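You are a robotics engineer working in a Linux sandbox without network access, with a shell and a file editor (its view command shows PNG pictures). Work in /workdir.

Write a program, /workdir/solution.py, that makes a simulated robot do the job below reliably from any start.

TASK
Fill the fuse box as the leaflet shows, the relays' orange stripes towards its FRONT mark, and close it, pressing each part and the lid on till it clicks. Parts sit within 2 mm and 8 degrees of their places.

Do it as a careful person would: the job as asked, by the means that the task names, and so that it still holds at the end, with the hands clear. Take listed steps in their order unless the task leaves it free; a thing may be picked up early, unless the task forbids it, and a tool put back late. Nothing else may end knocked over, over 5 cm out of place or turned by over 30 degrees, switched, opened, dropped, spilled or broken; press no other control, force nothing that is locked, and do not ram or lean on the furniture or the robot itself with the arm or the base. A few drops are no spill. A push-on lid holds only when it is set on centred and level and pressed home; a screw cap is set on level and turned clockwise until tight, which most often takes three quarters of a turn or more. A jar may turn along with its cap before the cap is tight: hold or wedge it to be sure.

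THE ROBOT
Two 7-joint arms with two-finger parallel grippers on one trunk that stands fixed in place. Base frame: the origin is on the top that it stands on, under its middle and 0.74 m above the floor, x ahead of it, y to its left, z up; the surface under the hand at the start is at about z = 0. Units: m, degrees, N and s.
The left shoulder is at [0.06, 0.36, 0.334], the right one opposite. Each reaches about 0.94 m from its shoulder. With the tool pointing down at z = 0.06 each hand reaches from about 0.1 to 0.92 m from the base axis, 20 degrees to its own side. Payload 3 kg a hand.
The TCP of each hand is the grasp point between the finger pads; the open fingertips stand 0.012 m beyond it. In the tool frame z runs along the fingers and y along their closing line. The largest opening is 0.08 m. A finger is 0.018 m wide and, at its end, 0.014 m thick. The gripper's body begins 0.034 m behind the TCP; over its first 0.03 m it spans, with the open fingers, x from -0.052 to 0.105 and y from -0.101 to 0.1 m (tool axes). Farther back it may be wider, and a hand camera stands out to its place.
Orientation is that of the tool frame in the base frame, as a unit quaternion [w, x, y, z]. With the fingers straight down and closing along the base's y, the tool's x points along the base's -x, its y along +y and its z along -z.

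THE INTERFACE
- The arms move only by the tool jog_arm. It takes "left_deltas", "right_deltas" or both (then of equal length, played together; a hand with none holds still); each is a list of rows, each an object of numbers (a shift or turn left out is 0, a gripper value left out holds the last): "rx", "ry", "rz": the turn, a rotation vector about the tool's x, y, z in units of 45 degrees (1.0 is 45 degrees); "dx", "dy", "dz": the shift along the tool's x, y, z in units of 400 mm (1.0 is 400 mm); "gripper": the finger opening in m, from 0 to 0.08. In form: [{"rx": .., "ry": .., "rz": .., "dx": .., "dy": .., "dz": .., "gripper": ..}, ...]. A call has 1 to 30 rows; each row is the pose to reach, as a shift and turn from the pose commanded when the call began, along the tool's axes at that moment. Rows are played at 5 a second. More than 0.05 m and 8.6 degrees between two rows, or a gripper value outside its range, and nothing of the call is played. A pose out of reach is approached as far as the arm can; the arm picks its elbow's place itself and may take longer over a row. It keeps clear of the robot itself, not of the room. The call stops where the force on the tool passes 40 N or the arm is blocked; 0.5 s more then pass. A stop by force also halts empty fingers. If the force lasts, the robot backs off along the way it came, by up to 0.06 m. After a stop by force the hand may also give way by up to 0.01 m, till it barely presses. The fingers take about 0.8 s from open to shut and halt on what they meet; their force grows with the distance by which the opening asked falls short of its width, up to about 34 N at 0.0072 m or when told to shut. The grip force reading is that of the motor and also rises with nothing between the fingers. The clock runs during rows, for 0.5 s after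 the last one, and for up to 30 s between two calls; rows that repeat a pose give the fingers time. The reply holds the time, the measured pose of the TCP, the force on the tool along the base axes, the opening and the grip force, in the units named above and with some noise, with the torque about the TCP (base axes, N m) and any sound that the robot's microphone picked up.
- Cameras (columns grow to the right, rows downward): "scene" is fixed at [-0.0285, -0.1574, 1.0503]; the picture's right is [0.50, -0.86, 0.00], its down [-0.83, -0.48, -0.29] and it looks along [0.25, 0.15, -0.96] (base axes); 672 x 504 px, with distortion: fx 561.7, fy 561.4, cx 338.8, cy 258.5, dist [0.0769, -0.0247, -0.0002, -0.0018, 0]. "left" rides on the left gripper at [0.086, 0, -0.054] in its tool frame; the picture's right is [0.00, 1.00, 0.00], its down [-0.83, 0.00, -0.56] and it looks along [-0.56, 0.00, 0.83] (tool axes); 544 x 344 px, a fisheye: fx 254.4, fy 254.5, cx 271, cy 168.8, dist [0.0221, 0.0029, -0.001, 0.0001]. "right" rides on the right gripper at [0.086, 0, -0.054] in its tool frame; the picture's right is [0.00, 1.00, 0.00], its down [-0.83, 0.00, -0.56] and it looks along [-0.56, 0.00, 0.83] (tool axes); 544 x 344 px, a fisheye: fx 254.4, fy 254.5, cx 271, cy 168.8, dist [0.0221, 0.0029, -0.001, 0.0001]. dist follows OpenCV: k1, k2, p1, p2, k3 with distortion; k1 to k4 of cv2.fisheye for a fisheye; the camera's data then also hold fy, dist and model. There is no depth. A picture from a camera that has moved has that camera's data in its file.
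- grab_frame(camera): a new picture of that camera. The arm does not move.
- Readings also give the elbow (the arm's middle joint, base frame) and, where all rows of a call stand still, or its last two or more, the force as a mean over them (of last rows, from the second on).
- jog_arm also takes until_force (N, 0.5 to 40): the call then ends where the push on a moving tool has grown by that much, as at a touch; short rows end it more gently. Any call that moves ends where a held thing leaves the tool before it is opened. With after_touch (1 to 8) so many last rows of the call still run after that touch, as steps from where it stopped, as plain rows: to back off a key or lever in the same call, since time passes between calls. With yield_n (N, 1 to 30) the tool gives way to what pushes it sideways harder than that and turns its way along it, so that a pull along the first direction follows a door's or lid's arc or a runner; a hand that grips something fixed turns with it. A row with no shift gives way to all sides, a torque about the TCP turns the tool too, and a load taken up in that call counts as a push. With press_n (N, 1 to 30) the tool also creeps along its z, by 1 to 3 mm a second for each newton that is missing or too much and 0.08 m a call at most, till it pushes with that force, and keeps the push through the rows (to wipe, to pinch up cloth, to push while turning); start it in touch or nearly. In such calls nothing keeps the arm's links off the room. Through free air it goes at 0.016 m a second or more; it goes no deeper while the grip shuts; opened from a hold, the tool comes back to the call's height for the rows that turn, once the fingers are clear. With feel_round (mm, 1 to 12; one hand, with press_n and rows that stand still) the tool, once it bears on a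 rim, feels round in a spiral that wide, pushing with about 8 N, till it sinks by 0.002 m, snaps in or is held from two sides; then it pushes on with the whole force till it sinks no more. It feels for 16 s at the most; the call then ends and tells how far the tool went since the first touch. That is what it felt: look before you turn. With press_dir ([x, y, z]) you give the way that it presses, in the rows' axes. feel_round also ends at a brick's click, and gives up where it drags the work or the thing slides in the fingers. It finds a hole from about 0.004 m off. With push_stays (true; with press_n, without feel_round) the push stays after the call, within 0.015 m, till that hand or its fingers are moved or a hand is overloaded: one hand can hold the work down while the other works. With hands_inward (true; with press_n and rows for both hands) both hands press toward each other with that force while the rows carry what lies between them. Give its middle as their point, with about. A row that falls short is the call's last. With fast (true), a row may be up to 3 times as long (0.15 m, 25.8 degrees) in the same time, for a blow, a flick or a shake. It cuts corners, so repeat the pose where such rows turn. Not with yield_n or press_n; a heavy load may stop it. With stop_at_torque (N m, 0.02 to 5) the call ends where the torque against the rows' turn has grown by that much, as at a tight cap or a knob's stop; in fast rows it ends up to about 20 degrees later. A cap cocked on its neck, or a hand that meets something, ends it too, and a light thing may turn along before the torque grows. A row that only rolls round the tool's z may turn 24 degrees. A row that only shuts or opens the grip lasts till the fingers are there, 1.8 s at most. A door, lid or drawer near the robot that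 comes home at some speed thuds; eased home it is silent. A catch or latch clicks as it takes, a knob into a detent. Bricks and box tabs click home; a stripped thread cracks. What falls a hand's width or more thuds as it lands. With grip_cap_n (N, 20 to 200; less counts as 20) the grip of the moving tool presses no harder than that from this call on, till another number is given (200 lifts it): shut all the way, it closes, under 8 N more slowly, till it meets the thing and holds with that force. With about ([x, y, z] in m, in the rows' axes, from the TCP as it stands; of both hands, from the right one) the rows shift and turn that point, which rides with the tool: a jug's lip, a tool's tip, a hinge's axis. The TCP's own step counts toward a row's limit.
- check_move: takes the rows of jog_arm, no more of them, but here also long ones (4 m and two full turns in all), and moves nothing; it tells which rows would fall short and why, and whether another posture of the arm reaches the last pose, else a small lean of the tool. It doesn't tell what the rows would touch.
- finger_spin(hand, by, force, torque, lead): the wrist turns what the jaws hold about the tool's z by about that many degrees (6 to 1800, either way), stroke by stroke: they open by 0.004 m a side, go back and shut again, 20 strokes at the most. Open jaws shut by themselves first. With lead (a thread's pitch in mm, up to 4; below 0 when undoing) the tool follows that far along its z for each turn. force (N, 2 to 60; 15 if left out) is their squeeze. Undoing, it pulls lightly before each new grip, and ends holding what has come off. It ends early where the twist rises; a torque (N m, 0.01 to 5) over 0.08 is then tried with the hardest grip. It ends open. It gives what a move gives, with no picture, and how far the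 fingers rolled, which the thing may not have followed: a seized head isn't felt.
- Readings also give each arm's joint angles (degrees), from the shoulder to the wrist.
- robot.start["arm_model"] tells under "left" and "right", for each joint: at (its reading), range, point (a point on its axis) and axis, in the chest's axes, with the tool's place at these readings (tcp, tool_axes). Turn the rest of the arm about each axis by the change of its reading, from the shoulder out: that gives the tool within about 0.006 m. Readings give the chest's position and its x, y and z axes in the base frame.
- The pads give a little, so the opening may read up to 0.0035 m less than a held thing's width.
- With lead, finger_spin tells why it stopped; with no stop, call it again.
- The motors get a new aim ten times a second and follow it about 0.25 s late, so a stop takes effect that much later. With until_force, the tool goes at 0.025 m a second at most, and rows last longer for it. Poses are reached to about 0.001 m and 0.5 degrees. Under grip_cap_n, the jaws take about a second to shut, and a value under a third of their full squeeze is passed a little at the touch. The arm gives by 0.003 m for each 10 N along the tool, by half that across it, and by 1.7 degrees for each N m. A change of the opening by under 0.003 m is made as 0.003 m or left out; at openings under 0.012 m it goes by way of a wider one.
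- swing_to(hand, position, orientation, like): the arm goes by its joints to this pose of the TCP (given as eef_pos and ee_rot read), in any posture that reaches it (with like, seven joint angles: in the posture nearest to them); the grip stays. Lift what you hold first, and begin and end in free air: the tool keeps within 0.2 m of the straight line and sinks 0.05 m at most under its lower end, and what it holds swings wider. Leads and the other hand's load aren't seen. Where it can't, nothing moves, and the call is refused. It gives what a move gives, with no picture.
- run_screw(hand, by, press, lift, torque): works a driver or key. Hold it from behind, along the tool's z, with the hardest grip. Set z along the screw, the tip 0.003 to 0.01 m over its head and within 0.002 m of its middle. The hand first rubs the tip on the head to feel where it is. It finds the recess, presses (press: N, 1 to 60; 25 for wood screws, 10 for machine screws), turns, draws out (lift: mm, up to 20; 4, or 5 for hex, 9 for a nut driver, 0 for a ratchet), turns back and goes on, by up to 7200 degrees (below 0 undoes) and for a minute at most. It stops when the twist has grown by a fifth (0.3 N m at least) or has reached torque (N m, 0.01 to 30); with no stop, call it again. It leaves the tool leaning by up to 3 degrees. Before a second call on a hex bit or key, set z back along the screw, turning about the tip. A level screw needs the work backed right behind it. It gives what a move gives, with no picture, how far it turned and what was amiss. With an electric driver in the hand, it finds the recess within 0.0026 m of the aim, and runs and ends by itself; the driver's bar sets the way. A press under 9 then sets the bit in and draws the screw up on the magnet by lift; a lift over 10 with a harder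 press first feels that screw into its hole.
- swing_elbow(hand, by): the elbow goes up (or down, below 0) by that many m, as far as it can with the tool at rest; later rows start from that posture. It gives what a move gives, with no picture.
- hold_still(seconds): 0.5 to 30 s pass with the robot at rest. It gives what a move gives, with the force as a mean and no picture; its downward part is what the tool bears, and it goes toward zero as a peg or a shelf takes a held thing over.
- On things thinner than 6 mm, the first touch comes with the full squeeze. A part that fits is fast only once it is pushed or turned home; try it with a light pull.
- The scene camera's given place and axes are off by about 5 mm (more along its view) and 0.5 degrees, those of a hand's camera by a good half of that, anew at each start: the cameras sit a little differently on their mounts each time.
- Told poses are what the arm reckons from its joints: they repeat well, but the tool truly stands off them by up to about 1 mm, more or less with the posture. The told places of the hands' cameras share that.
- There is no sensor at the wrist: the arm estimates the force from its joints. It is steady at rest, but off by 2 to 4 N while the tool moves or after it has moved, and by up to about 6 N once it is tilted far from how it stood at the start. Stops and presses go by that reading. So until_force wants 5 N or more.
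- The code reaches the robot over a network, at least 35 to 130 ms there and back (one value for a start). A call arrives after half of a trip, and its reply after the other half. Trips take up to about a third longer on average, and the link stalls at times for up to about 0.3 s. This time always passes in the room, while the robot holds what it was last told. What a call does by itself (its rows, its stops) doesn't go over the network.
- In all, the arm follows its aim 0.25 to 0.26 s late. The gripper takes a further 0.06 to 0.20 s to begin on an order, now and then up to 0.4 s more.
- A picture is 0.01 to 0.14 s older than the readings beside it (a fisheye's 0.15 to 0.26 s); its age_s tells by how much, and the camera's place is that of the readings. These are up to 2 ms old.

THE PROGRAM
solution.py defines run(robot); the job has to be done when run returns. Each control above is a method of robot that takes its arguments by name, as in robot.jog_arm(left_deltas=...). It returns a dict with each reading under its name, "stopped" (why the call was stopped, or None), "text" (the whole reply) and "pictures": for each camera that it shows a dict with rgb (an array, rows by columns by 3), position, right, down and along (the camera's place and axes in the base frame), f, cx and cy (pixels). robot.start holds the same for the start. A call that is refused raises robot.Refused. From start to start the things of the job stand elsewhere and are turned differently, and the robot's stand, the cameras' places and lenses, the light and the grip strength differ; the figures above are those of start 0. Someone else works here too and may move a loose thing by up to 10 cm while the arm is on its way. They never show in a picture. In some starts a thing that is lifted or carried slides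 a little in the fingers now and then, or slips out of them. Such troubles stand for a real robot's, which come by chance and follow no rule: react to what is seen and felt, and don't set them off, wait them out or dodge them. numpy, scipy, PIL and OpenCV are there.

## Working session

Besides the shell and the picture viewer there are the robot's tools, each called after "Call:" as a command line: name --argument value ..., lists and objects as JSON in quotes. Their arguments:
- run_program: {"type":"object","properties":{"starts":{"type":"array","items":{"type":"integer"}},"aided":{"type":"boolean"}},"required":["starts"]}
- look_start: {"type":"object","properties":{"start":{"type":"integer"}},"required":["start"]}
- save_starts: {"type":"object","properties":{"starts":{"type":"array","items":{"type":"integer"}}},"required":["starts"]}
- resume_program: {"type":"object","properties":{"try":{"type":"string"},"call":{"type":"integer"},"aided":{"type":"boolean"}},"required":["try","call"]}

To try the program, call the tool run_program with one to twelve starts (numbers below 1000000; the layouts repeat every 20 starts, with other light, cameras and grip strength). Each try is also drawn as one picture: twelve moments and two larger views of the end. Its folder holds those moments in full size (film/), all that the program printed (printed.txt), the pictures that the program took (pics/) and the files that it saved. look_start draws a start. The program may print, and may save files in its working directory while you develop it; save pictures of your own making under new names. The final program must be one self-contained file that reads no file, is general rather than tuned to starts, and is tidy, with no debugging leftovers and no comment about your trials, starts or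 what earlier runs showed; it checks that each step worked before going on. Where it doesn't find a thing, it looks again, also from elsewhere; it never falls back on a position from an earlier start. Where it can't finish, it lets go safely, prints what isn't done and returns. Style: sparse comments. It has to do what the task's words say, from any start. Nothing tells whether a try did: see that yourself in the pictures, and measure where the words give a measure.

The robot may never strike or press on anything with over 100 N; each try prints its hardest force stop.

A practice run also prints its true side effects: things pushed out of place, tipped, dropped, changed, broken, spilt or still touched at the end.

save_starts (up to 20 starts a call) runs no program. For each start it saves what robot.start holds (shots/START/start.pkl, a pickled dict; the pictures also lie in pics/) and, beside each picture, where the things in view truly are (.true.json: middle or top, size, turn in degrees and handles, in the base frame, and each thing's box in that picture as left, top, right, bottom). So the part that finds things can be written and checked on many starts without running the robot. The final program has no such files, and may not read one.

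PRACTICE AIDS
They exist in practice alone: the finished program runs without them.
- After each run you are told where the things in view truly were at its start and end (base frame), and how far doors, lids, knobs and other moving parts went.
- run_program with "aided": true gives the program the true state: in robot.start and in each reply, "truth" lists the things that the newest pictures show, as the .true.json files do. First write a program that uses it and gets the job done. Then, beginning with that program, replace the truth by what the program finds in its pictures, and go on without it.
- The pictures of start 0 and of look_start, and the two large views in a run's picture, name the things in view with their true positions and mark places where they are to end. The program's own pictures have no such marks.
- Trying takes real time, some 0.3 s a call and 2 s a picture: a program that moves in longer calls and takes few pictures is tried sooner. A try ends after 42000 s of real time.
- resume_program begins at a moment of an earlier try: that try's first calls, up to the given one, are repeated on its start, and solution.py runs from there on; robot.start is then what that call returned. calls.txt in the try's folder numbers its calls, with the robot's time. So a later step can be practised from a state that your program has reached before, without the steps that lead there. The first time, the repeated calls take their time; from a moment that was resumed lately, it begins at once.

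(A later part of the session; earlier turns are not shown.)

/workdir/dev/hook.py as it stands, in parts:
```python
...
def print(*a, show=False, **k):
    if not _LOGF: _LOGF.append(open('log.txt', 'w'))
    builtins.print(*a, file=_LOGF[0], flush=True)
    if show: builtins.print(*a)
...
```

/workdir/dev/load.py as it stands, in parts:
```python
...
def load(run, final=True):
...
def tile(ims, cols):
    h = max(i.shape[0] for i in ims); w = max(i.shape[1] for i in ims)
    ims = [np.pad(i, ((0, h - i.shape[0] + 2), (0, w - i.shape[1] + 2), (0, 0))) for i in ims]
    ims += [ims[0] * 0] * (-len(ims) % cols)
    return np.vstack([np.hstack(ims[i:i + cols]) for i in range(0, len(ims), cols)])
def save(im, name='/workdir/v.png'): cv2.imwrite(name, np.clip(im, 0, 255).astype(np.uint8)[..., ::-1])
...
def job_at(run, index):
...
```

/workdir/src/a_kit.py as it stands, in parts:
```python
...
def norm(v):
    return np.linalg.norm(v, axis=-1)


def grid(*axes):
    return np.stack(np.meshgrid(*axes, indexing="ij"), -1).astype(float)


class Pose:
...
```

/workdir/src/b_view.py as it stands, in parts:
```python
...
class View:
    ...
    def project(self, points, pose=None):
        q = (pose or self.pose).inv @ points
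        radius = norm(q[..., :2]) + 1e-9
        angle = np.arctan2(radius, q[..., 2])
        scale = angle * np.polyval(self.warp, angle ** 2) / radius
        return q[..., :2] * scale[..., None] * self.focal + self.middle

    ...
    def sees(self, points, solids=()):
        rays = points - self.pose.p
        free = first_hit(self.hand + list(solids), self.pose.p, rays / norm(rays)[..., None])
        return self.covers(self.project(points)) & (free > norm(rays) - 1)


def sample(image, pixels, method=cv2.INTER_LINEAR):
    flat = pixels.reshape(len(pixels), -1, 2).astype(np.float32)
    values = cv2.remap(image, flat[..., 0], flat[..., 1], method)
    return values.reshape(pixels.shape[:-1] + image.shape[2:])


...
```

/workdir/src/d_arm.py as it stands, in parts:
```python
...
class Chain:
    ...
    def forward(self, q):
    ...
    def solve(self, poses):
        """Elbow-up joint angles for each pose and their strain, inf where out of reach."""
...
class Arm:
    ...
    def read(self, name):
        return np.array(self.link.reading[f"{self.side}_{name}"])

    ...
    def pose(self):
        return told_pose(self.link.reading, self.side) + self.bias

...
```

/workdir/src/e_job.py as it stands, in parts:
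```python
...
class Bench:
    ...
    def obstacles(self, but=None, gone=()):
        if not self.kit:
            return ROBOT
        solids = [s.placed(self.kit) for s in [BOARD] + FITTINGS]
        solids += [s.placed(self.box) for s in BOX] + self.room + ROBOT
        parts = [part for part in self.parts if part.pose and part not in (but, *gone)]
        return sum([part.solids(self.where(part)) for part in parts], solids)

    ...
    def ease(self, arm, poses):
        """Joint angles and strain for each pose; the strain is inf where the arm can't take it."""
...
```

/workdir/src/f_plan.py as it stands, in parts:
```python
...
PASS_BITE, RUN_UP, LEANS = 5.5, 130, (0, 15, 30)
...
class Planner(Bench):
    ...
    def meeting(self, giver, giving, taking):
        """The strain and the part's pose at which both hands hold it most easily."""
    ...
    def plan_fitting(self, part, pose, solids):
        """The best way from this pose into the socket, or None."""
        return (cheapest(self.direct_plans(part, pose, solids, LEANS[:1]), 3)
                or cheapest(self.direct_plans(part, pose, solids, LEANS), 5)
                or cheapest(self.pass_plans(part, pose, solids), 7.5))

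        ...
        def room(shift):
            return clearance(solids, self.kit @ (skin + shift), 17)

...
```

```bash
cd /workdir && cat > dev/x.py <<'E'
exec(open('dev/load.py').read())
ims=[]
for run in ['033_start370','033_start358','025_start317','031_start348']:
    L, vs = load(run)
    j = job_at(run, 1)
    xs,ys=np.arange(-120,300,1.),np.arange(-320,320,1.)
    P=j.kit@grid(xs,ys,[12])[:,:,0]
    acc=np.zeros(P.shape[:2]+(3,)); w=np.zeros(P.shape[:2])
    for v in vs[1:24]:
        ok=v.sees(P)*(200/norm(P-v.pose.p))**4
        acc+=sample(v.rgb,v.project(P))*ok[...,None]; w+=ok
    im=(acc/(w[...,None]+1e-9)).astype(np.uint8).copy()
    cv2.rectangle(im,(int(-275+320),int(-77.5+120)),(262+320,int(235.5+120)),(255,0,255),1)
    ims.append(im[::-1,::-1])
save(tile(ims,2))
E
python dev/x.py
```

```text
(no output)
```

View /workdir/v.png

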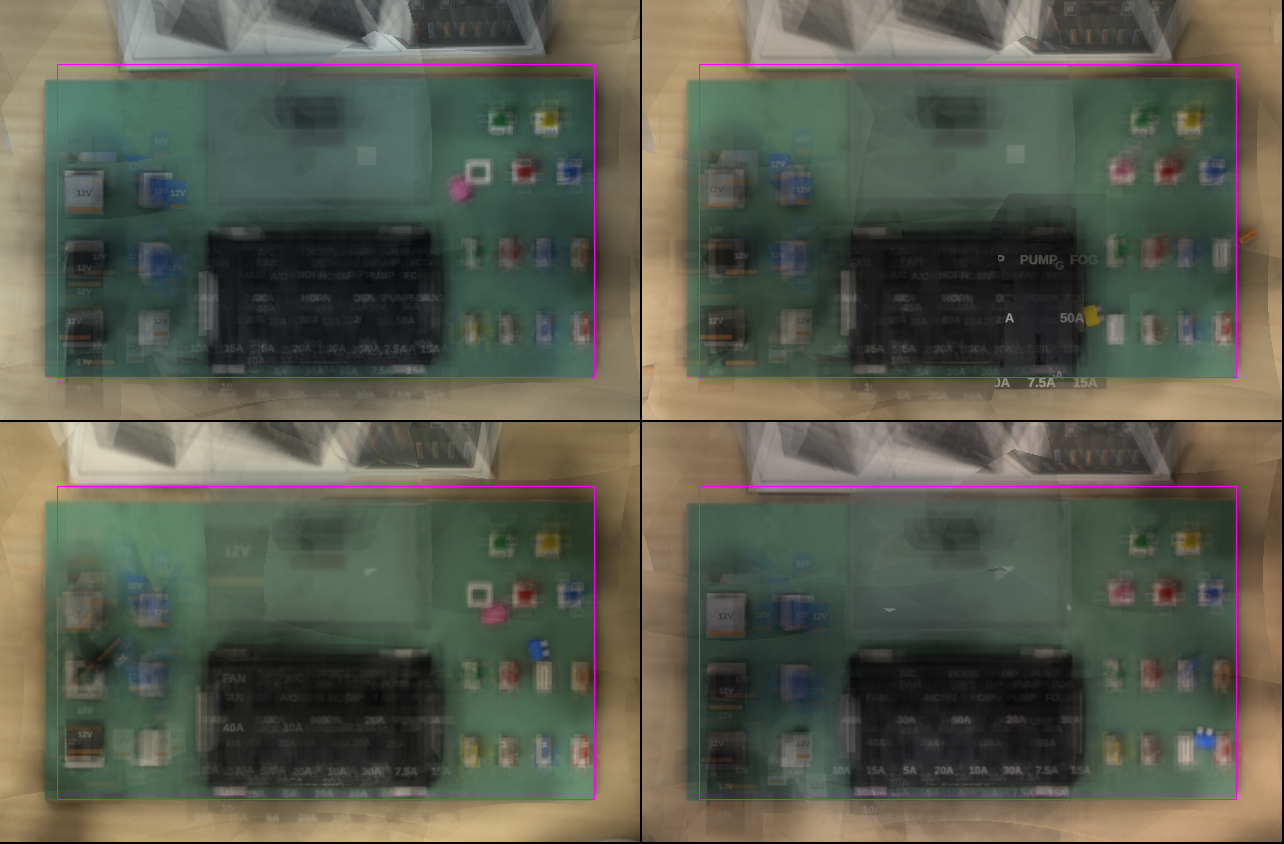

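```bash
cd /workdir && cat src/d_arm.py; grep -n -B7 -A3 "blocked\|SETBACK" runs/033_start358/log.txt | cut -c1-190 | head -90
```

```text
# ---------------------------------------------------------------- the arms

GIVE, SPRAWL = 0.33, 0.1  # mm per newton that a pressing hand yields upwards, and away from its shoulder


class Chain:
    """Kinematics of one arm, for many poses at once."""
    REST = np.radians([0, -10, 0, 135, 0, 55, 0])
    MARGIN = np.radians([[25, 20, 25, 45, 25, 45, 35], [25, 20, 25, 16, 25, 25, 35]])

    def __init__(self, start, side):
        model = start["arm_model"][side]
        chest = Pose(np.multiply(start["chest position"], 1000), np.transpose(start["chest axes"]))
        self.zero, self.limits = np.radians(model["at"]), np.radians(model["range"]).T
        self.points = chest @ np.multiply(model["point"], 1000)
        self.axes = np.array(model["axis"]) @ chest.R.T
        self.tool = told_pose(start, side)

    def forward(self, q):
        R, t = np.tile(np.eye(3), (len(q), 1, 1)), np.zeros((len(q), 3))
        points, axes = [], []
        for point, axis, angle in zip(self.points, self.axes, (q - self.zero).T):
            points.append(R @ point + t)
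            axes.append(R @ axis)
            R = R @ Rotation.from_rotvec(angle[:, None] * axis).as_matrix()
            t = points[-1] - R @ point
        return R @ self.tool.p + t, R @ self.tool.R, np.stack(points, 1), np.stack(axes, 1)

    def crowding(self, q):
        low, high = self.limits[0] + self.MARGIN[0], self.limits[1] - self.MARGIN[1]
        return np.minimum(q - low, 0) / self.MARGIN[0] + np.maximum(q - high, 0) / self.MARGIN[1]

    def solve(self, poses):
        """Elbow-up joint angles for each pose and their strain, inf where out of reach."""
        p, R = np.array([g.p for g in poses]), np.array([g.R for g in poses])
        q = np.tile(self.REST, (len(poses), 1))
        wrist = p + WRIST * R[:, :, 2] - self.points[0]
        q[:, 0] = np.arctan2(wrist[:, 1], wrist[:, 0]) * self.axes[0, 2]
        rest = self.forward(q)[1].transpose(0, 2, 1) @ R
        q[:, 6] = (np.arctan2(rest[:, 1, 0] - rest[:, 0, 1], rest[:, 0, 0] + rest[:, 1, 1])
                   * (self.axes[6] @ self.tool.R[:, 2]))
        roll = self.limits[:, 6].mean()
        for count in range(45):
            at, facing, points, axes = self.forward(q)
            spin = Rotation.from_matrix(R @ facing.transpose(0, 2, 1)).as_rotvec()
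            error = np.c_[p - at, 300 * spin][..., None]
            J = np.concatenate([np.cross(axes, at[:, None] - points), 300 * axes], 2)
            inverse = J @ np.linalg.inv(J.transpose(0, 2, 1) @ J + 100 * np.eye(6))
            ease = (-0.25 * self.crowding(q) - q * (0, 0, 0.3, 0, 0.06, 0, 0))[..., None] * (count < 38)
            step = (ease + inverse @ (error - J.transpose(0, 2, 1) @ ease))[..., 0]
            q += step / np.maximum(np.abs(step).max(1, keepdims=True) / 0.35, 1)
            q[:, :6] = np.clip(q[:, :6], *self.limits[:, :6])
            q[:, 6] = (q[:, 6] - roll + np.pi) % (2 * np.pi) + roll - np.pi
        crowding = np.abs(self.crowding(q))
        strain = (crowding ** 2).sum(1) + 0.3 * q[:, 2] ** 2
        return q, np.where((norm(error[..., 0]) < 1) & (crowding.max(1) < 0.8), strain, np.inf)


def told_pose(reading, side):
    w, *xyz = reading[side + "_ee_rot"]
    return Pose(np.multiply(reading[side + "_eef_pos"], 1000), Rotation.from_quat([*xyz, w]).as_matrix())


def along(path, pace):
    """Poses a row apart on a chain of poses, easing into and out of a long way."""
    ends = np.cumsum([0] + [max(np.divide(a.gap(b), (pace, 7))) + 1e-6 for a, b in zip(path, path[1:])])
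    count = int(ends[-1]) + 1
    shares = np.linspace(0, 1, count + 1)[1:]
    if count > 1 and (pace > 20 or path[0].gap(path[-1])[1] > 15):
        shares = np.r_[0.3 / count, np.linspace(0, 1, count + 2)[1:-1], 1 - 0.2 / count, 1]
    spots = np.interp(shares * ends[-1], ends, range(len(path))) * (1 - 1e-9)
    return [path[int(spot)].towards(path[int(spot) + 1], spot % 1) for spot in spots]


class Link:
    """The robot with its newest readings, and whether a click has been heard."""

    def __init__(self, robot):
        self.robot, self.reading, self.clicked = robot, robot.start, False

    def call(self, name, **arguments):
        try:
            reply = getattr(self.robot, name)(**arguments)
        except self.robot.Refused as refusal:
            raise Setback(f"{name} was refused: {refusal}") from None
        if "left_eef_pos" in reply:
            self.reading = reply
        heard = [line for line in reply["text"].splitlines() if line.startswith("heard")]
        self.clicked |= any("snap" in line or "click" in line for line in heard)
        if "left the tool" in (reply.get("stopped") or ""):
            raise Slipped("a part slipped out of the fingers")
        return reply


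class Arm:
    """One arm. Its poses are in the common frame: the told pose plus a calibrated bias."""

    def __init__(self, link, side):
        self.link, self.side = link, side
        self.chain = Chain(link.reading, side)
        self.bias, self.mount = np.zeros(3), CAMERA
        self.aim = self.pose
        self.home = Pose((535, self.chain.points[0, 1], 430), DOWN)

    def read(self, name):
        return np.array(self.link.reading[f"{self.side}_{name}"])

    @property
    def pose(self):
        return told_pose(self.link.reading, self.side) + self.bias

    @property
    def opening(self):
        return 1000 * float(self.read("gripper_width"))

    @property
    def joints(self):
        return np.radians(self.read("joint angles"))

    @property
    def force(self):
        return self.read("wrist_force")

    def shift_bias(self, shift):
        self.bias, self.aim = self.bias + shift, self.aim + shift

    def rows(self, poses, grip=None):
        rows, last = [], 0
        for pose, opening in zip(poses, np.broadcast_to(grip, len(poses))):
            step = self.aim.inv @ pose
            spin = turn_of(step.R)
            last = spin if norm(spin - last) < 180 else spin - 360 * spin / norm(spin)
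            rows.append(dict(zip(("dx", "dy", "dz", "rx", "ry", "rz"), np.r_[step.p / 400, last / 45].tolist())))
            if opening is not None:
                rows[-1]["gripper"] = float(np.clip(opening, 0, 80)) / 1000
        return rows

    def play(self, poses, grip=None, **options):
        """Play one row for each pose; tells whether the call was stopped."""
        reply = self.link.call("jog_arm", **{self.side + "_deltas": self.rows(poses, grip)}, **options)
        off, skew = self.pose.gap(poses[-1])
        adrift = (off > 2.2 or skew > 1.2) and norm(self.force) < 5
        self.aim = self.pose if reply["stopped"] or adrift else poses[-1]
        return bool(reply["stopped"])

    def move(self, goal, pace=35, grip=None, via=()):
        """Go through free air."""
        for path in (via, ()):
            poses = along([self.aim, *path, goal], pace) + [goal]
            for first in range(0, len(poses), 30):
                if self.play(poses[first:first + 30], grip):
                    raise Setback(f"the {self.side} hand was stopped on its way")
            off, skew = self.pose.gap(goal)
            if off < 2.2 and skew < 1.2:
                return
        if off > 4 or skew > 2:
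            raise Setback(f"the {self.side} hand fell short")

    def reaches(self, poses):
        reply = self.link.call("check_move", **{self.side + "_deltas": self.rows(poses)})
        return "fall short" not in reply["text"]

    def raise_elbow(self, slack=55):
        """Bring the elbow back up if it has drifted sideways."""
        upright = self.chain.forward(self.chain.solve([self.aim])[0])[2][0, 3]
        if norm(self.chain.forward(self.joints[None])[2][0, 3] - upright) > slack:
            self.link.call("swing_elbow", hand=self.side, by=0.3)

    def grip(self, opening):
        self.play([self.aim] * 2, opening)

    def touch(self, goal, force=5):
        """Creep towards a pose; tells whether something was met."""
        return self.play(along([self.aim, goal], max(1.5, self.aim.gap(goal)[0] / 25)), until_force=force)

    def over(self, pose):
        return (self.pose.p - pose.p)[2]

    def braced(self, pose, force):
        """What to aim at in the plane so that the hand stays over the pose while it pushes."""
        outwards = (self.aim.p - self.chain.points[0]) * (1, 1, 0)
        return pose + -SPRAWL * max(force - 4, 0) * outwards / norm(outwards) + (self.aim.p - pose.p) * Z

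    def push(self, pose, force):
        """Push down on a spot; harder than a press can, by aiming as deep as the arm gives under that force."""
        if force <= 30:
            return self.press([pose] * 6, force)
        goal = self.braced(pose, force) + (self.pose.p - self.aim.p - GIVE * force) * Z
        self.play(along([self.aim, goal], 1) + [goal] * 2)

    def press(self, poses, force):
        """Push straight down with a force, or pull with a negative one, while following the poses in the plane."""
        poses = [self.braced(pose, force) for pose in poses]
        self.link.call("jog_arm", **{self.side + "_deltas": self.rows(poses)},
                       press_n=abs(force), press_dir=(-np.sign(force) * Z @ self.aim.R).tolist())
        self.aim = poses[-1] + (self.pose.p - poses[-1].p - GIVE * force) * Z

    def rest_on(self, spot):
        """Sink over a spot until something bears a light push; gives the height there."""
        for _ in range(3):
            self.press([spot] * int(np.clip(self.over(spot) / 2.5 + 4, 4, 20)), 7.5)
            if self.force[2] > 5:
                break
        return self.over(spot)

    def wiggle(self, spot, force, radius):
        """Press while going round in a small circle."""
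        self.press([spot + radius * turn(Z, angle) @ X for angle in range(0, 540, 45)] + [spot] * 3, force)

    def look(self):
        time.sleep(0.4)  # the picture lags behind the readings
        picture = self.link.call("grab_frame", camera=self.side)["pictures"][self.side]
        axes = Rotation.from_matrix(np.transpose([picture[k] for k in ("right", "down", "along")]))
        return View(picture, Pose(self.pose.p, axes.as_matrix() @ CAMERA.R.T), self.mount, self.opening)
607-  507 872s r jog2 p[269.1 158.1  79.8] r[  0.7  -0.5 179.9] F[ 0 -1  0] w0.0 J[  67   26    1  125    0   29 -112]  
608-  508 873s r jog2 p[269.  157.9  84.9] r[  0.7  -0.5 179.9] F[ 0  0 -1] w0.0 J[  67   25    1  125    0   29 -112]  
609-CHECK 30 advance orange blade fuse call 508
610-PLAN orange blade fuse pass left 2.5
611-  509 886s r jog2 p[269.5 157.8  88.8] r[  0.7  -0.5 179.9] F[0 1 0] w0.0 J[  67   25    1  125    0   30 -112]  
612-  511 890s r jog14 p[464.2  26.3 215.3] r[ -0.1  -0.3 115.9] F[ 0  0 -1] w0.0 J[ 57  10 -14 124   3  46 -74]  
613-  512 893s r jog14 p[ 554.7 -185.1  340.2] r[-0.2 -0.4 51.4] F[0 0 0] w0.0 J[ 44  -5 -24 123  -2  61 -30]  
614:  513 897s r jog12 p[ 536.5 -355.1  425.9] r[-0.6  0.1  1.5] F[2 0 0] w0.0 J[ 30 -17 -26 121  -8  75   6] stopped in row 12 (right hand): the arm was blocked (forearm on something outsid
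615:SETBACK the right hand was stopped on its way
616-  515 902s r jog21 p[325.1  90.1 179.1] r[ 0.  -0.2  0.2] F[-1  1  1] w79.9 J[ 53   9   6 133  -2  39  61]  
617-  516 view 70
618-box 18 [-0.13  0.25 -0.27] [ 1.2   1.31 -0.27]
--
644-  541 965s l jog11 p[ 371.9 -203.8   20. ] r[  0.1   0.  -59.2] F[ 1  2 -1] w12.6 J[ 68  44  -7 103   8  33  -3]  
645-  542 966s l jog2 p[ 372.  -203.8   20.1] r[  0.1  -0.1 -59.2] F[ 1  2 -1] w3.7 J[ 68  44  -7 103   8  33  -3]  
646-held [ 8.44 -0.   20.81] [   0.   -179.96   -0.  ]
647-  543 968s l jog9 p[ 371.9 -203.9   32.3] r[  0.1  -0.1 -59.2] F[ 0  0 -2] w3.7 J[ 68  43  -7 104   8  34  -3]  
648-CHECK 33 hand_over call 543
649-  544 970s l jog6 p[ 371.8 -203.4   96.8] r[  0.1   0.  -59.2] F[ 0  1 -1] w3.7 J[ 69  35  -9 106   8  40  -3]  
650-  546 976s l jog26 p[486.9 113.9 366.5] r[ -71.1  -84.8 -104.2] F[-2  2  2] w3.7 J[   2    5    2  130   78  101 -166]  
651:SETBACK no free way for the right hand
652-  547 978s l jog5 p[497.2 142.8 366.4] r[ -71.1  -84.8 -104.2] F[-4  1  2] w3.7 J[   0    6    0  128   76  104 -166]  
653-  549 984s l jog19 p[474.  320.8  95.6] r[  -0.3   -0.2 -150.1] F[ 1  0 -1] w3.7 J[  10    7   -4  153    2   20 -146]  
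654-  550 985s l jog7 p[474.2 320.5  43.7] r[  -0.3   -0.3 -150. ] F[ 0  0 -1] w3.7 J[  12   17   -5  151    8   12 -151]  
--
690-  586 1067s l jog11 p[480.5 324.3  30.9] r[-0.1 -0.2 30.2] F[ 1  0 -2] w13.3 J[ 27  22 -16 149  30  12  13]  
691-  587 1068s l jog2 p[480.5 324.3  30.9] r[-0.1 -0.2 30.2] F[ 1  0 -2] w3.7 J[ 27  22 -16 149  30  12  13]  
692-held [-0.44  0.   19.6 ] [180.    0.   -0.3]
693-  588 1071s l jog9 p[480.5 324.7  43.4] r[-0.1 -0.2 30.1] F[ 0  0 -2] w3.7 J[ 29  19 -18 150  27  13  15]  
694-CHECK 36 hand_over call 588
695-  589 1073s l jog6 p[480.  324.4  95. ] r[ 0.2  0.1 30.2] F[0 0 0] w3.7 J[ 37   9 -29 152  13  21  26]  
696-  591 1077s l jog20 p[489.5 112.1 359.3] r[-47.8  83.6  61.7] F[-3  2  1] w3.7 J[ 23   7 -20 129  80 103  53]  
697:SETBACK no free way for the right hand
698-  592 1079s l jog5 p[500.  140.2 359.4] r[-47.7  83.5  61.6] F[-4  2  0] w3.7 J[ 21   8 -21 127  77 106  53]  
699-  594 1085s l jog20 p[480.8 325.5  95. ] r[ 0.3 -0.3 29.9] F[-1  0  0] w3.7 J[ 35   9 -28 152  12  20  26]  
700-  595 1087s l jog7 p[481.2 325.7  43.4] r[ 0.  -0.6 29.9] F[0 0 0] w3.7 J[ 29  20 -19 149  27  13  15]  
--
736-  631 1158s l jog2 p[481.7 326.5  31.1] r[  -0.     0.3 -149.7] F[1 0 0] w3.7 J[  26   22  -15  148   27   12 -165]  
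737-held [ 0.89 -0.   19.82] [ -0.   179.94   0.  ]
738-  632 1160s l jog9 p[481.7 326.3  43.1] r[  -0.2    0.3 -149.7] F[2 0 0] w3.7 J[  27   19  -18  149   25   14 -163]  
739-CHECK 39 hand_over call 632
740-  633 1162s l jog6 p[482.2 326.4  94.8] r[  -0.2    0.3 -149.7] F[ 0 -2  0] w3.7 J[  34   10  -27  152   12   20 -154]  
741-  635 1169s l jog30 p[473.9 152.4 243.8] r[-51.8  44.3  32.8] F[-1  1  0] w3.7 J[ 33   8 -29 134  65  85   5]  
742-  636 1171s l jog9 p[491.1 112.7 359. ] r[-48.5  83.2  61.9] F[-5  2  1] w3.7 J[ 30   7 -27 129  80 104  53]  
743:SETBACK no free way for the right hand
744-  637 1173s l jog5 p[501.2 141.1 359. ] r[-48.3  83.2  62. ] F[-5  2  2] w3.7 J[ 32   9 -33 127  79 108  52]  
745-  639 1179s l jog20 p[481.8 326.1  95.9] r[ 0.2  0.2 29.9] F[ 1  0 -1] w3.7 J[ 46  11 -38 151  17  22  22]  
746-  640 1181s l jog7 p[481.7 326.9  44.4] r[ 0.2  0.2 29.9] F[ 1 -1 -1] w3.7 J[ 36  20 -25 148  33  16  11]  
--
782-  676 1259s l jog11 p[479.9 326.6  31.2] r[-0.1 -0.1 29.7] F[0 0 0] w13.3 J[ 27  22 -16 149  30  12  12]  
783-  677 1260s l jog2 p[479.9 326.5  31.3] r[-0.1 -0.2 29.7] F[0 0 0] w3.7 J[ 27  22 -16 149  30  12  12]  
784-held [ 0.1  -0.   20.01] [   0.   -179.81   -0.  ]
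785-  678 1262s l jog9 p[480.1 326.6  43.4] r[-0.1 -0.2 29.7] F[ 0  0 -1] w3.7 J[ 29  19 -19 150  28  13  14]  
786-CHECK 42 hand_over call 678
787-  679 1264s l jog6 p[479.9 326.5  94.7] r[-0.1 -0.1 29.7] F[ 0  0 -1] w3.7 J[ 37   9 -30 152  14  20  24]  
788-  681 1269s l jog20 p[490.8 113.  359.1] r[-47.7  83.4  61.8] F[-3  3  1] w3.7 J[ 23   7 -20 129  80 103  53]  
789:SETBACK no free way for the right hand
790-  682 1270s l jog5 p[500.8 141.8 359. ] r[-47.6  83.4  61.8] F[-2  1  3] w3.7 J[ 21   8 -21 127  77 106  53]  
791-  684 1276s l jog20 p[481.4 324.2  95.2] r[-0.1 -0.1 30.1] F[ 1  0 -1] w3.7 J[ 35   9 -27 152  12  20  26]  
792-  685 1278s l jog7 p[480.7 324.9  42.5] r[-0.1 -0.1 30.1] F[ 1  0 -1] w3.7 J[ 29  20 -19 149  28  14  15]  
--
828-  721 1349s l jog2 p[481.8 324.9  31. ] r[   0.2   -0.  -149.9] F[ 2  0 -2] w3.7 J[  25   22  -15  148   27   12 -165]  
829-held [ 0.2   0.   19.71] [180.     0.     0.17]
830-  722 1351s l jog9 p[481.6 324.8  43. ] r[   0.2   -0.  -149.9] F[ 2  0 -2] w3.7 J[  27   19  -17  149   24   13 -163]  
831-CHECK 45 hand_over call 722
832-  723 1353s l jog6 p[481.2 324.6  95. ] r[  -0.   -0. -150.] F[1 0 0] w3.7 J[  33    9  -26  152   12   20 -154]  
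833-  725 1360s l jog30 p[472.  152.6 244.7] r[-52.   44.4  32.7] F[-3  2  1] w3.7 J[ 32   8 -28 134  65  85   5]  
834-  726 1362s l jog9 p[489.6 113.4 359.4] r[-48.2  83.1  61.8] F[-3  1  3] w3.7 J[ 30   7 -26 129  80 104  53]  
835:SETBACK no free way for the right hand
836-  727 1364s l jog5 p[499.8 141.6 359.1] r[-48.2  83.1  61.8] F[-4  2  4] w3.7 J[ 32   9 -33 127  78 108  52]  
837-  729 1369s l jog20 p[481.4 325.5  94.4] r[ 0.1  0.3 30. ] F[ 2  1 -1] w3.7 J[ 45  11 -37 151  18  22  22]  
838-  730 1371s l jog7 p[481.3 325.5  42.8] r[ 0.1  0.5 30. ] F[1 1 0] w3.7 J[ 36  21 -24 148  33  16  10]  
--
877-  769 1448s l jog2 p[481.8 326.2  33.1] r[-3.8 14.3 30.5] F[-1  2  1] w3.7 J[ 21  23 -15 141  28  32  11]  
878-held [-3.79  0.   21.55] [178.54   0.    22.91]
879-  770 1450s l jog9 p[481.  325.4  44.2] r[-4.  14.3 30.5] F[0 1 0] w3.7 J[ 21  21 -16 141  26  34  12]  
880-CHECK 48 hand_over call 770
881-  771 1452s l jog6 p[480.9 326.2  96.9] r[-3.8 14.4 30.5] F[0 0 0] w3.7 J[ 23  12 -20 143  19  40  18]  
882-  773 1459s l jog30 p[484.3 120.4 354.6] r[ -60.3  -80.6 -108.1] F[-4  1  1] w3.7 J[  10    0   -5  134   77   92 -166]  
883-  774 1460s l jog3 p[485.3 116.  366.2] r[ -58.7  -87.  -111.1] F[-2  2  2] w3.7 J[  10    0   -5  133   78   94 -171]  
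884:SETBACK no free way for the right hand
885-  775 1462s l jog5 p[493.2 144.8 369.8] r[ -58.4  -87.5 -111.2] F[-3  2  2] w3.7 J[   8    0   -7  132   76   97 -172]  
886-  777 1468s l jog22 p[480.4 323.   96.6] r[  15.7    8.3 -119.3] F[1 0 0] w3.7 J[ 18   8 -14 153 -42  17 -76]  
887-  778 1470s l jog7 p[481.6 323.2  45.2] r[  15.7    8.3 -119.3] F[ 0  0 -1] w3.7 J[ 24  19 -21 150 -48   8 -68]  
--
977-  858 1630s r jog2 p[269.2 130.3  80.7] r[  -0.     0.2 -180. ] F[0 0 0] w0.0 J[  73   23   -5  130    5   27 -116]  
978-  859 1631s r jog2 p[269.7 131.3  84.1] r[  -0.     0.2 -180. ] F[-2  0  0] w0.0 J[  73   23   -5  130    5   27 -116]  
979-CHECK 54 advance yellow blade fuse call 859
980-PLAN yellow blade fuse pass left 3.6
981-  860 1633s r jog2 p[269.4 131.1  87.5] r[  -0.     0.2 -180. ] F[-1 -1 -1] w0.0 J[  73   22   -5  130    4   28 -116]  
```

```bash
cd /workdir && grep -h "blocked" runs/033_start358/calls.txt runs/033_start370/calls.txt | cut -c1-330 | head; grep -n "blocked" -B4 runs/033_start358/log.txt | tail -6 | cut -c1-250; sed -n '/^MEET/,$p;/def plan_pass/,/def plan_aside/p' src/f_plan.py | head -120
```

```text
--
980-PLAN yellow blade fuse pass left 3.6
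981-  860 1633s r jog2 p[269.4 131.1  87.5] r[  -0.     0.2 -180. ] F[-1 -1 -1] w0.0 J[  73   22   -5  130    4   28 -116]  
982-  862 1637s r jog14 p[454.6  15.7 208.8] r[  1.9  -0.3 116.4] F[0 0 0] w0.0 J[ 63  10 -20 127   7  45 -78]  
983-  863 1640s r jog14 p[ 551.5 -185.   333.9] r[ 1.4  0.  51.9] F[ 1  0 -1] w0.0 J[ 50  -5 -30 123  -1  61 -31]  
984:  864 1643s r jog12 p[ 544.2 -330.1  412.2] r[0.5 0.  9.1] F[ 1 -1  0] w0.0 J[ 37 -16 -30 122  -8  72   1] stopped in row 10 (right hand): the arm was blocked (forearm on something outside); the commanded pose is now  
```

```bash
cd /workdir && cat src/f_plan.py
```

```text
# ---------------------------------------------------------------- planning grasps

PASS_BITE, RUN_UP, LEANS = 5.5, 130, (0, 15, 30)
PAD = grid((-9, 9), [0], (-8, TIP)).reshape(-1, 3)
STAGES = grid(range(-50, 220, 25), range(-240, 240, 25), [0]).reshape(-1, 3)


class Grasp:
    """The tool's pose in a part's frame, the part's width between the pads, and what speaks against it."""

    def __init__(self, tool, width, cost=0):
        self.tool, self.width, self.cost = tool, width, cost

    def opening(self, gap):
        return max(round(self.width + 2 * gap), 12)


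@cache
def top_grasps(kind, bite, lean=0):
    """Ways to take a part by its top, with the tool upright or leaning away from its camera."""
    tool = Pose((lean / 4.6 - 9, 0, bite + lean / 30), turn(Y, lean)) @ Pose((9, 0, -TIP))
    return [Grasp(Pose(R=turn(Z, yaw) @ DOWN) @ tool, width, 4 / np.sqrt(bite * min(length, 18)) + lean / 50)
            for yaws, (length, width) in (((0, 180), kind.size[:2]), ((90, -90), kind.size[1::-1]))
            for yaw in yaws if width < 40]


@cache
def side_grasps(kind, up):
    """Ways to take a part from above however it lies: a list for each attitude of the tool, firmest first."""
    up, found = np.array(up), []
    down, foot = -np.sign(up) * (np.abs(up) == np.abs(up).max()), (kind.corners @ up).min()
    for across, sign, tilt in product(np.eye(3), (1, -1), (0, 15, -15, 30, -30)):
        if abs(up @ across) > 0.3:
            continue
        size = np.where(across * Z, kind.height, kind.size)
        ticks = [[0] if along else np.arange(0.25 - half, half, 0.5) for along, half in zip(across, kind.body.half)]
        face = kind.body.pose @ grid(*ticks).reshape(-1, 3)
        ahead = turn(across, tilt) @ down
        R, alike = np.c_[np.cross(sign * across, ahead), sign * across, ahead], []
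        for offset, height in product(np.arange(-16, 16.1, 0.8), (0.8, 3.5, 7, 10, 13.5)):
            tool = Pose(offset * R[:, 0] - Z * size / 2, R)
            tool += down * ((tool @ PAD @ up).min() - foot - height)
            x, _, z = (tool.inv @ face).T
            area = np.sum((np.abs(x) < 8.5) & (z < TIP - 0.7) & (z > -8)) / 4
            cost = 4 / np.sqrt(np.clip(area, 1, 150)) + abs(tilt) / 150 + abs(offset) / 100
            if area >= max(14, len(face) / 32):
                alike.append(Grasp(tool, size @ across, cost + 0.4 * across[2] + 0.1 * (height < 2)))
        found.append(sorted(alike, key=lambda grasp: grasp.cost))
    return found


@cache
def giving_grasps(kind, up, taking):
    """Those of the side grasps that leave the top free for a second hand."""
    taker = taking.tool @ hand_points(taking.opening(3))

    def has_room(grasp):
        hand = fingers(grasp.width) + fingers(grasp.opening(3)) + PALM
        return clearance(hand, grasp.tool.inv @ taker) > 1

    low = [[grasp for grasp in alike if (grasp.tool @ PAD)[:, 2].max() < -PASS_BITE - 1.2]
           for alike in side_grasps(kind, up)]
    return [list(filter(has_room, alike)) for alike in low if any(map(has_room, alike[::5] + alike[-1:]))]


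def higher(solids, level):
    return [solid for solid in solids if solid.corners()[:, 2].max() > level + 0.5]


def up_in(pose):
    return tuple(pose.R[2].round(2) + 0)


@dataclass
class Plan:
    """An arm takes the part to its socket, to the other hand, or to a goal in the kit's frame."""
    action: str
    cost: float
    arm: Arm
    grasp: Grasp
    gap: float
    goal: Pose = None
    taking: Grasp = None
    meeting: Pose = None


def cheapest(plans, limit=np.inf):
    return min((plan for plan in plans if plan.cost < limit), key=lambda plan: plan.cost, default=None)


class Planner(Bench):
    """Chooses who takes a part and how: straight to its socket, by way of the other hand, or aside first."""

    def finger_gap(self, pose, grasp, solids):
        """The widest gap beside the part with which the hand comes down freely; 0 where it can't."""
        tool = pose @ grasp.tool
        for gap in (4, 2.5, 1.5):
            points = hand_points(grasp.opening(gap))
            if all(clearance(solids, (tool + rise * Z) @ points) > 0.6 for rise in (0, 6)):
                return gap
        return 0

    def free_grasps(self, part, pose, attitudes, solids):
        """For each attitude of the tool and each arm: the best free grasp, its gap and its cost."""
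        pose = self.kit @ pose
        for alike in filter(None, attitudes):
            strain = [self.toil(arm, [pose @ alike[0].tool])[0] for arm in self.arms]
            free = ((grasp, gap) for grasp in alike if (gap := self.finger_gap(pose, grasp, solids)))
            if min(strain) < 3 and (best := min(islice(free, 5), key=lambda f: f[0].cost + 0.5 / f[1], default=None)):
                grasp, gap = best
                yield from ((arm, grasp, gap, s + 2 * grasp.cost + 1 / gap + part.tried.count((arm, grasp)) / 2)
                            for arm, s in zip(self.arms, strain) if s < 3)

    def socket_option(self, part, arm, grasp):
        """The strain and the part's place for the easier way round in which it fits its socket."""
        goals, solids = [self.box @ place for place in part.places], self.obstacles(but=part)
        strain = self.toil(arm, [goal @ grasp.tool for goal in goals]) + (0, 0.3)[:len(goals)]
        strain += [0 if self.finger_gap(goal, grasp, solids) > 2 else np.inf for goal in goals]
        return strain.min(), part.places[strain.argmin()]

    def fitting_grasp(self, part, arm, tool):
        """Of the top grasps that close the same way as this tool, the best for the socket, with its strain."""
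        grasps = [max(top_grasps(part.kind, part.kind.bite, lean), key=lambda grasp: grasp.tool.R[:, 1] @ tool.R[:, 1])
                  for lean in LEANS]
        strain = [self.socket_option(part, arm, grasp)[0] + 2 * grasp.cost for grasp in grasps]
        return min(strain), grasps[np.argmin(strain)]

    @cache
    def meeting(self, giver, giving, taking):
        """The strain and the part's pose at which both hands hold it most easily."""
        apart = (giving.tool.R - taking.tool.R)[:, 2] * np.sign(giver.home.p[1])
        facing = Rotation.align_vectors([-Y], [apart])[0].as_matrix()
        poses = [Pose((x, 0, z), turn(Z, yaw) @ turn(X, lean) @ turn(Y, roll) @ facing)
                 for x, z in ((380, 300), (450, 360)) for roll in range(0, 360, 20)
                 for yaw, lean in ((0, 0), (20, 0), (-20, 0), (0, 20), (0, -20))]
        hands = (giver, giving), (self.other(giver), taking)
        strain = sum(self.ease(arm, [pose @ grasp.tool for pose in poses])[1] for arm, grasp in hands)
        for _, grasp in hands:
            strain[~self.off_walls([pose @ grasp.tool @ ((WRIST - RUN_UP) * Z) for pose in poses])] = np.inf
        for index in np.argsort(strain)[:20]:
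            points = np.concatenate([poses[index] @ grasp.tool @ (hand_points(20) - back * Z)
                                     for _, grasp in hands for back in (0, RUN_UP)])
            if clearance(self.room + ROBOT, points) > 15:
                return strain[index], poses[index]
        return np.inf, None

    def direct_plans(self, part, pose, solids, leans):
        attitudes = [[grasp] for lean in leans for grasp in top_grasps(part.kind, part.kind.bite, lean)]
        for arm, grasp, gap, cost in self.free_grasps(part, pose, attitudes * int(pose.R[2, 2] > 0.95), solids):
            yield Plan("fit", cost + self.socket_option(part, arm, grasp)[0], arm, grasp, gap)

    def pass_plans(self, part, pose, solids):
        for taking in top_grasps(part.kind, PASS_BITE):
            onward = cache(lambda arm: self.fitting_grasp(part, self.other(arm), taking.tool)[0])
            attitudes = giving_grasps(part.kind, up_in(pose), taking)
            for arm, grasp, gap, cost in self.free_grasps(part, pose, attitudes, solids):
                if onward(arm) < 3.5:
                    strain, meeting = self.meeting(arm, grasp, taking)
                    yield Plan("pass", cost + strain + onward(arm), arm, grasp, gap, taking=taking, meeting=meeting)

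    def plan_fitting(self, part, pose, solids):
        """The best way from this pose into the socket, or None."""
        return (cheapest(self.direct_plans(part, pose, solids, LEANS[:1]), 3)
                or cheapest(self.direct_plans(part, pose, solids, LEANS), 5)
                or cheapest(self.pass_plans(part, pose, solids), 7.5))

    def free_poses(self, part, pose, solids):
        """Poses like this one, but on the freest spots of the board, each with a cost."""
        flat = laid_flat(part.kind, pose + -(pose @ part.kind.body.pose.p), [BOARD])
        standing = higher(solids, BOARD_TOP)
        room = [clearance(standing, self.kit @ (spot + [BOARD_TOP * Z]), 40) for spot in STAGES]
        return [(Pose(STAGES[i], turn(Z, yaw)) @ flat, (40 - room[i]) / 15)
                for i in np.argsort(room)[:-25:-1] for yaw in range(0, 360, 30)]

    def plan_aside(self, part, now, later):
        """A way to lift the part to a free spot from which it can be fitted later, or None."""
        kind, plans = part.kind, []
        goals = self.free_poses(part, part.pose, later)
        grasps = self.free_grasps(part, part.pose, side_grasps(kind, up_in(part.pose)), now)
        for arm, grasp, gap, cost in sorted(grasps, key=lambda g: g[3])[:3]:
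            strain = self.toil(arm, [self.kit @ goal @ grasp.tool for goal, _ in goals])
            plans += [Plan("aside", cost + s + more, arm, grasp, gap, goal)
                      for (goal, more), s in zip(goals, strain) if s < 2]
        up = up_in(goals[0][0])
        onward = top_grasps(kind, kind.bite) if up[2] > 0.9 else [
            alike[0] for taking in top_grasps(kind, PASS_BITE) for alike in giving_grasps(kind, up, taking)]
        roomy = (plan for plan in sorted(plans, key=lambda plan: plan.cost)
                 if self.finger_gap(self.kit @ plan.goal, plan.grasp, later) > 2
                 and any(self.finger_gap(self.kit @ plan.goal, grasp, later) > 2 for grasp in onward))
        workable = (replace(plan, cost=plan.cost + following.cost) for plan in islice(roomy, 40)
                    if (following := self.plan_fitting(part, plan.goal, later)))
        return cheapest(islice(workable, 5))

    def plan_drag(self, part, solids):
        """A way to draw the part out of a tight spot under the closed fingertips, or None."""
        skin = np.concatenate([solid.skin(2) for solid in part.solids(part.pose)])
        middle, (foot, top) = part.pose @ part.kind.body.pose.p, np.percentile(skin[:, 2], (0, 100))
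        solids = higher(solids, foot + 2)
        upright = [alike[0] for alike in side_grasps(part.kind, up_in(part.pose))[::5] if alike]
        hands = [part.pose @ grasp.tool @ hand_points(grasp.opening(3)) for grasp in upright]

        def room(shift):
            return clearance(solids, self.kit @ (skin + shift), 17)

        def worth(shift):
            return room(shift) + max((clearance(solids, self.kit @ (hand + shift), 5) for hand in hands), default=0)

        def leeway(shift):
            return min(room(shift * share) for share in np.arange(3, norm(shift), 2) / norm(shift))

        def free(tool, shift):
            return all(clearance(solids, (tool + self.kit.R @ shift * share) @ hand_points(0)) > 1.5
                       for share in np.linspace(0, 1, 5))

        shifts = [length * turn(Z, angle) @ X for angle in range(0, 360, 15) for length in (10, 16, 24, 34)]
        shifts = [shift for shift in shifts if worth(shift) > worth(0) + 2 and leeway(shift) > min(room(0) - 0.1, 1)
                  and floor_under(middle + 1.5 * shift, [BOARD]) == floor_under(middle, [BOARD])]
        shifts.sort(key=lambda shift: norm(shift) / 6 - worth(shift) - 4 * min(leeway(shift), 2.5))
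        offsets = sorted(grid(*[range(-8, 9, 2)] * 2, [0]).reshape(-1, 3), key=norm)[:49]
        for shift, offset in product(shifts[:8], offsets):
            tools = [self.upright(*(middle + offset)[:2], top + TIP, yaw) for yaw in range(0, 360, 30)]
            tools = [tool for tool in tools if free(tool, shift)]
            plans = [Plan("drag", strain, arm, Grasp((self.kit @ part.pose).inv @ tool, 0), 0, part.pose + shift)
                     for arm in self.arms if tools for tool, strain in zip(tools, self.toil(arm, tools)) if strain < 1]
            if plans:
                return cheapest(plans)
```

```bash
cd /workdir && cat > dev/x.py <<'E'
exec(open('dev/load.py').read())
j = job_at('033_start358', 33)
r,l=j.arms
for J in ([30,-17,-26,121,-8,75,6],[37,-16,-30,122,-8,72,1],[44,-18,-34,124,-10,71,7],[19,-17,-17,122,-5,74,4]):
    p,R,pts,ax=r.chain.forward(np.radians([J]).astype(float)); print(J,p[0].round(),pts[0,2].round(),pts[0,3].round(),pts[0,4].round(),ax[0,3])
print(j.room[2].pose.p+j.room[2].half, r.aim.p, r.home.p)
part=j.load[1]; held=j.load[2]
S=pickle.load(open('runs/033_start358/log.pkl','rb'))['states'][32]
j2=job_at('033_start358',32); part=j2.parts[13]
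plan=j2.plan_fitting(part,part.pose,j2.obstacles(but=part)); print(plan.action,plan.arm.side,plan.cost,plan.meeting.p)
goal=plan.meeting @ plan.taking.tool @ Pose(-RUN_UP * Z)
print('goal',goal.p,goal.R[:,2], 'ease',np.degrees(j.ease(r,[goal])[0]).round(), j.ease(r,[goal])[1])
shares=np.linspace(0,1,15)[:,None]
q0=np.radians([30,-17,-26,121,-8,75,6.]); q0=r.chain.solve([r.home])[0][0]
arc,R=r.chain.forward(q0+shares*(r.chain.solve([goal])[0]-q0))[:2]
line=r.home.p+shares*(goal.p-r.home.p)
for P in (arc,line):
    path=[Pose(*s) for s in zip(P,R)]
    q,s=j.ease(r,path); print(np.c_[P.round(),np.degrees(q).round(),s,r.chain.solve(path)[1], r.chain.forward(q)[2][:,5,1].round(),r.chain.forward(q)[2][:,2,1].round()])
E
python dev/x.py; grep -n "check" runs/033_start358/log.txt | head -5
```

```text
[30, -17, -26, 121, -8, 75, 6] [ 536. -355.  426.] [ -20. -406.  636.] [  59. -402.  658.] [ 450. -365.  634.] [-0.09  0.99  0.13]
[37, -16, -30, 122, -8, 72, 1] [ 543. -327.  411.] [ -10. -412.  638.] [  70. -404.  658.] [ 456. -344.  617.] [-0.14  0.98  0.14]
[44, -18, -34, 124, -10, 71, 7] [ 536. -307.  404.] [ -10. -428.  635.] [  69. -416.  656.] [ 449. -331.  610.] [-0.19  0.97  0.17]
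[19, -17, -17, 122, -5, 74, 4] [ 532. -361.  429.] [ -27. -390.  636.] [  52. -388.  659.] [ 443. -368.  635.] [-0.05  1.    0.09]
[ 804.84 -526.96  900.  ] [ 535. -360.  430.] [ 535. -360.  430.]
pass left 2.3725836316073967 [450.   0. 360.]
goal [ 403.01 -129.11  360.  ] [ 0.34  0.94 -0.  ] ease [[ 20. -33.  -5. 168. 115.  64.   8.]] [inf]
[[ 535.   -360.    430.     -0.    -16.     -0.    121.      0.     74.     -0.      0.      0.   -360.   -360.  ]
 [ 522.   -327.    415.      2.    -17.     -0.    125.      8.     74.      1.      0.      0.   -354.   -362.  ]
 [ 508.   -295.    403.      3.    -18.     -1.    128.     16.     73.      1.       inf    0.   -348.   -365.  ]
 [ 495.   -266.    395.      5.    -19.     -2.    131.     25.     72.      2.       inf    0.   -342.   -369.  ]
 [ 482.   -238.    389.      6.    -20.     -2.    135.     33.     71.      2.       inf    0.   -337.   -372.  ]
 [ 470.   -213.    385.      8.    -22.     -3.    138.     41.     71.      3.       inf    0.   -332.   -376.  ]
 [ 458.   -191.    383.      9.    -23.     -3.    141.     49.     70.      4.       inf    0.   -327.   -380.  ]
 [ 448.   -172.    381.     11.    -24.     -4.    145.     57.     69.      4.       inf    0.   -323.   -385.  ]
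 [ 439.   -157.    381.     12.    -25.     -4.    148.     65.     68.      5.       inf    0.   -319.   -389.  ]
 [ 431.   -144.    380.     13.    -27.     -4.    151.     74.     68.      5.       inf    0.   -315.   -393.  ]
 [ 424.   -135.    379.     15.    -28.     -4.    155.     82.     67.      6.       inf    0.   -312.   -397.  ]
 [ 418.   -129.    377.     15.    -29.     -4.    158.     90.     66.      6.       inf    0.   -310.   -401.  ]
 [ 413.   -126.    373.     16.    -30.     -4.    161.     99.     66.      7.       inf    0.04 -308.   -405.  ]
 [ 408.   -126.    368.     18.    -31.     -5.    165.    107.     65.      7.       inf    0.17 -306.   -411.  ]
 [ 403.   -129.    360.     20.    -33.     -5.    168.    115.     64.      8.       inf    0.39 -305.   -417.  ]]
[[ 535.   -360.    430.     -0.    -16.     -0.    121.      0.     74.     -0.      0.      0.   -360.   -360.  ]
 [ 526.   -344.    425.     -1.    -16.     -0.    122.      8.     75.     -1.      0.      0.   -368.   -359.  ]
 [ 516.   -327.    420.     -1.    -17.     -1.    124.     16.     77.     -2.      0.      0.   -375.   -358.  ]
 [ 507.   -311.    415.     -2.    -18.     -1.    126.     24.     78.     -2.      0.      0.   -381.   -357.  ]
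 [ 497.   -294.    410.     -2.    -18.     -2.    129.     31.     78.     -2.       inf    0.   -387.   -356.  ]
 [ 488.   -278.    405.     -2.    -19.     -2.    132.     38.     79.     -2.       inf    0.   -391.   -356.  ]
 [ 478.   -261.    400.     -2.    -20.     -2.    135.     46.     79.     -1.       inf    0.   -392.   -356.  ]
 [ 469.   -245.    395.     -2.    -21.     -3.    139.     53.     79.     -0.       inf    0.   -391.   -356.  ]
 [ 460.   -228.    390.     -1.    -22.     -3.    143.     60.     79.      1.       inf    0.   -388.   -357.  ]
 [ 450.   -212.    385.     -0.    -24.     -3.    147.     68.     78.      3.       inf    0.   -381.   -360.  ]
 [ 441.   -195.    380.      2.    -25.     -4.    152.     76.     77.      4.       inf    0.   -372.   -364.  ]
 [ 431.   -179.    375.      4.    -27.     -4.    156.     84.     75.      6.       inf    0.   -359.   -371.  ]
 [ 422.   -162.    370.      8.    -29.     -4.    161.     93.     72.      7.       inf    0.03 -344.   -381.  ]
 [ 412.   -146.    365.     13.    -31.     -4.    165.    103.     69.      8.       inf    0.18 -325.   -397.  ]
 [ 403.   -129.    360.     20.    -33.     -5.    168.    115.     64.      8.       inf    0.39 -305.   -417.  ]]
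```

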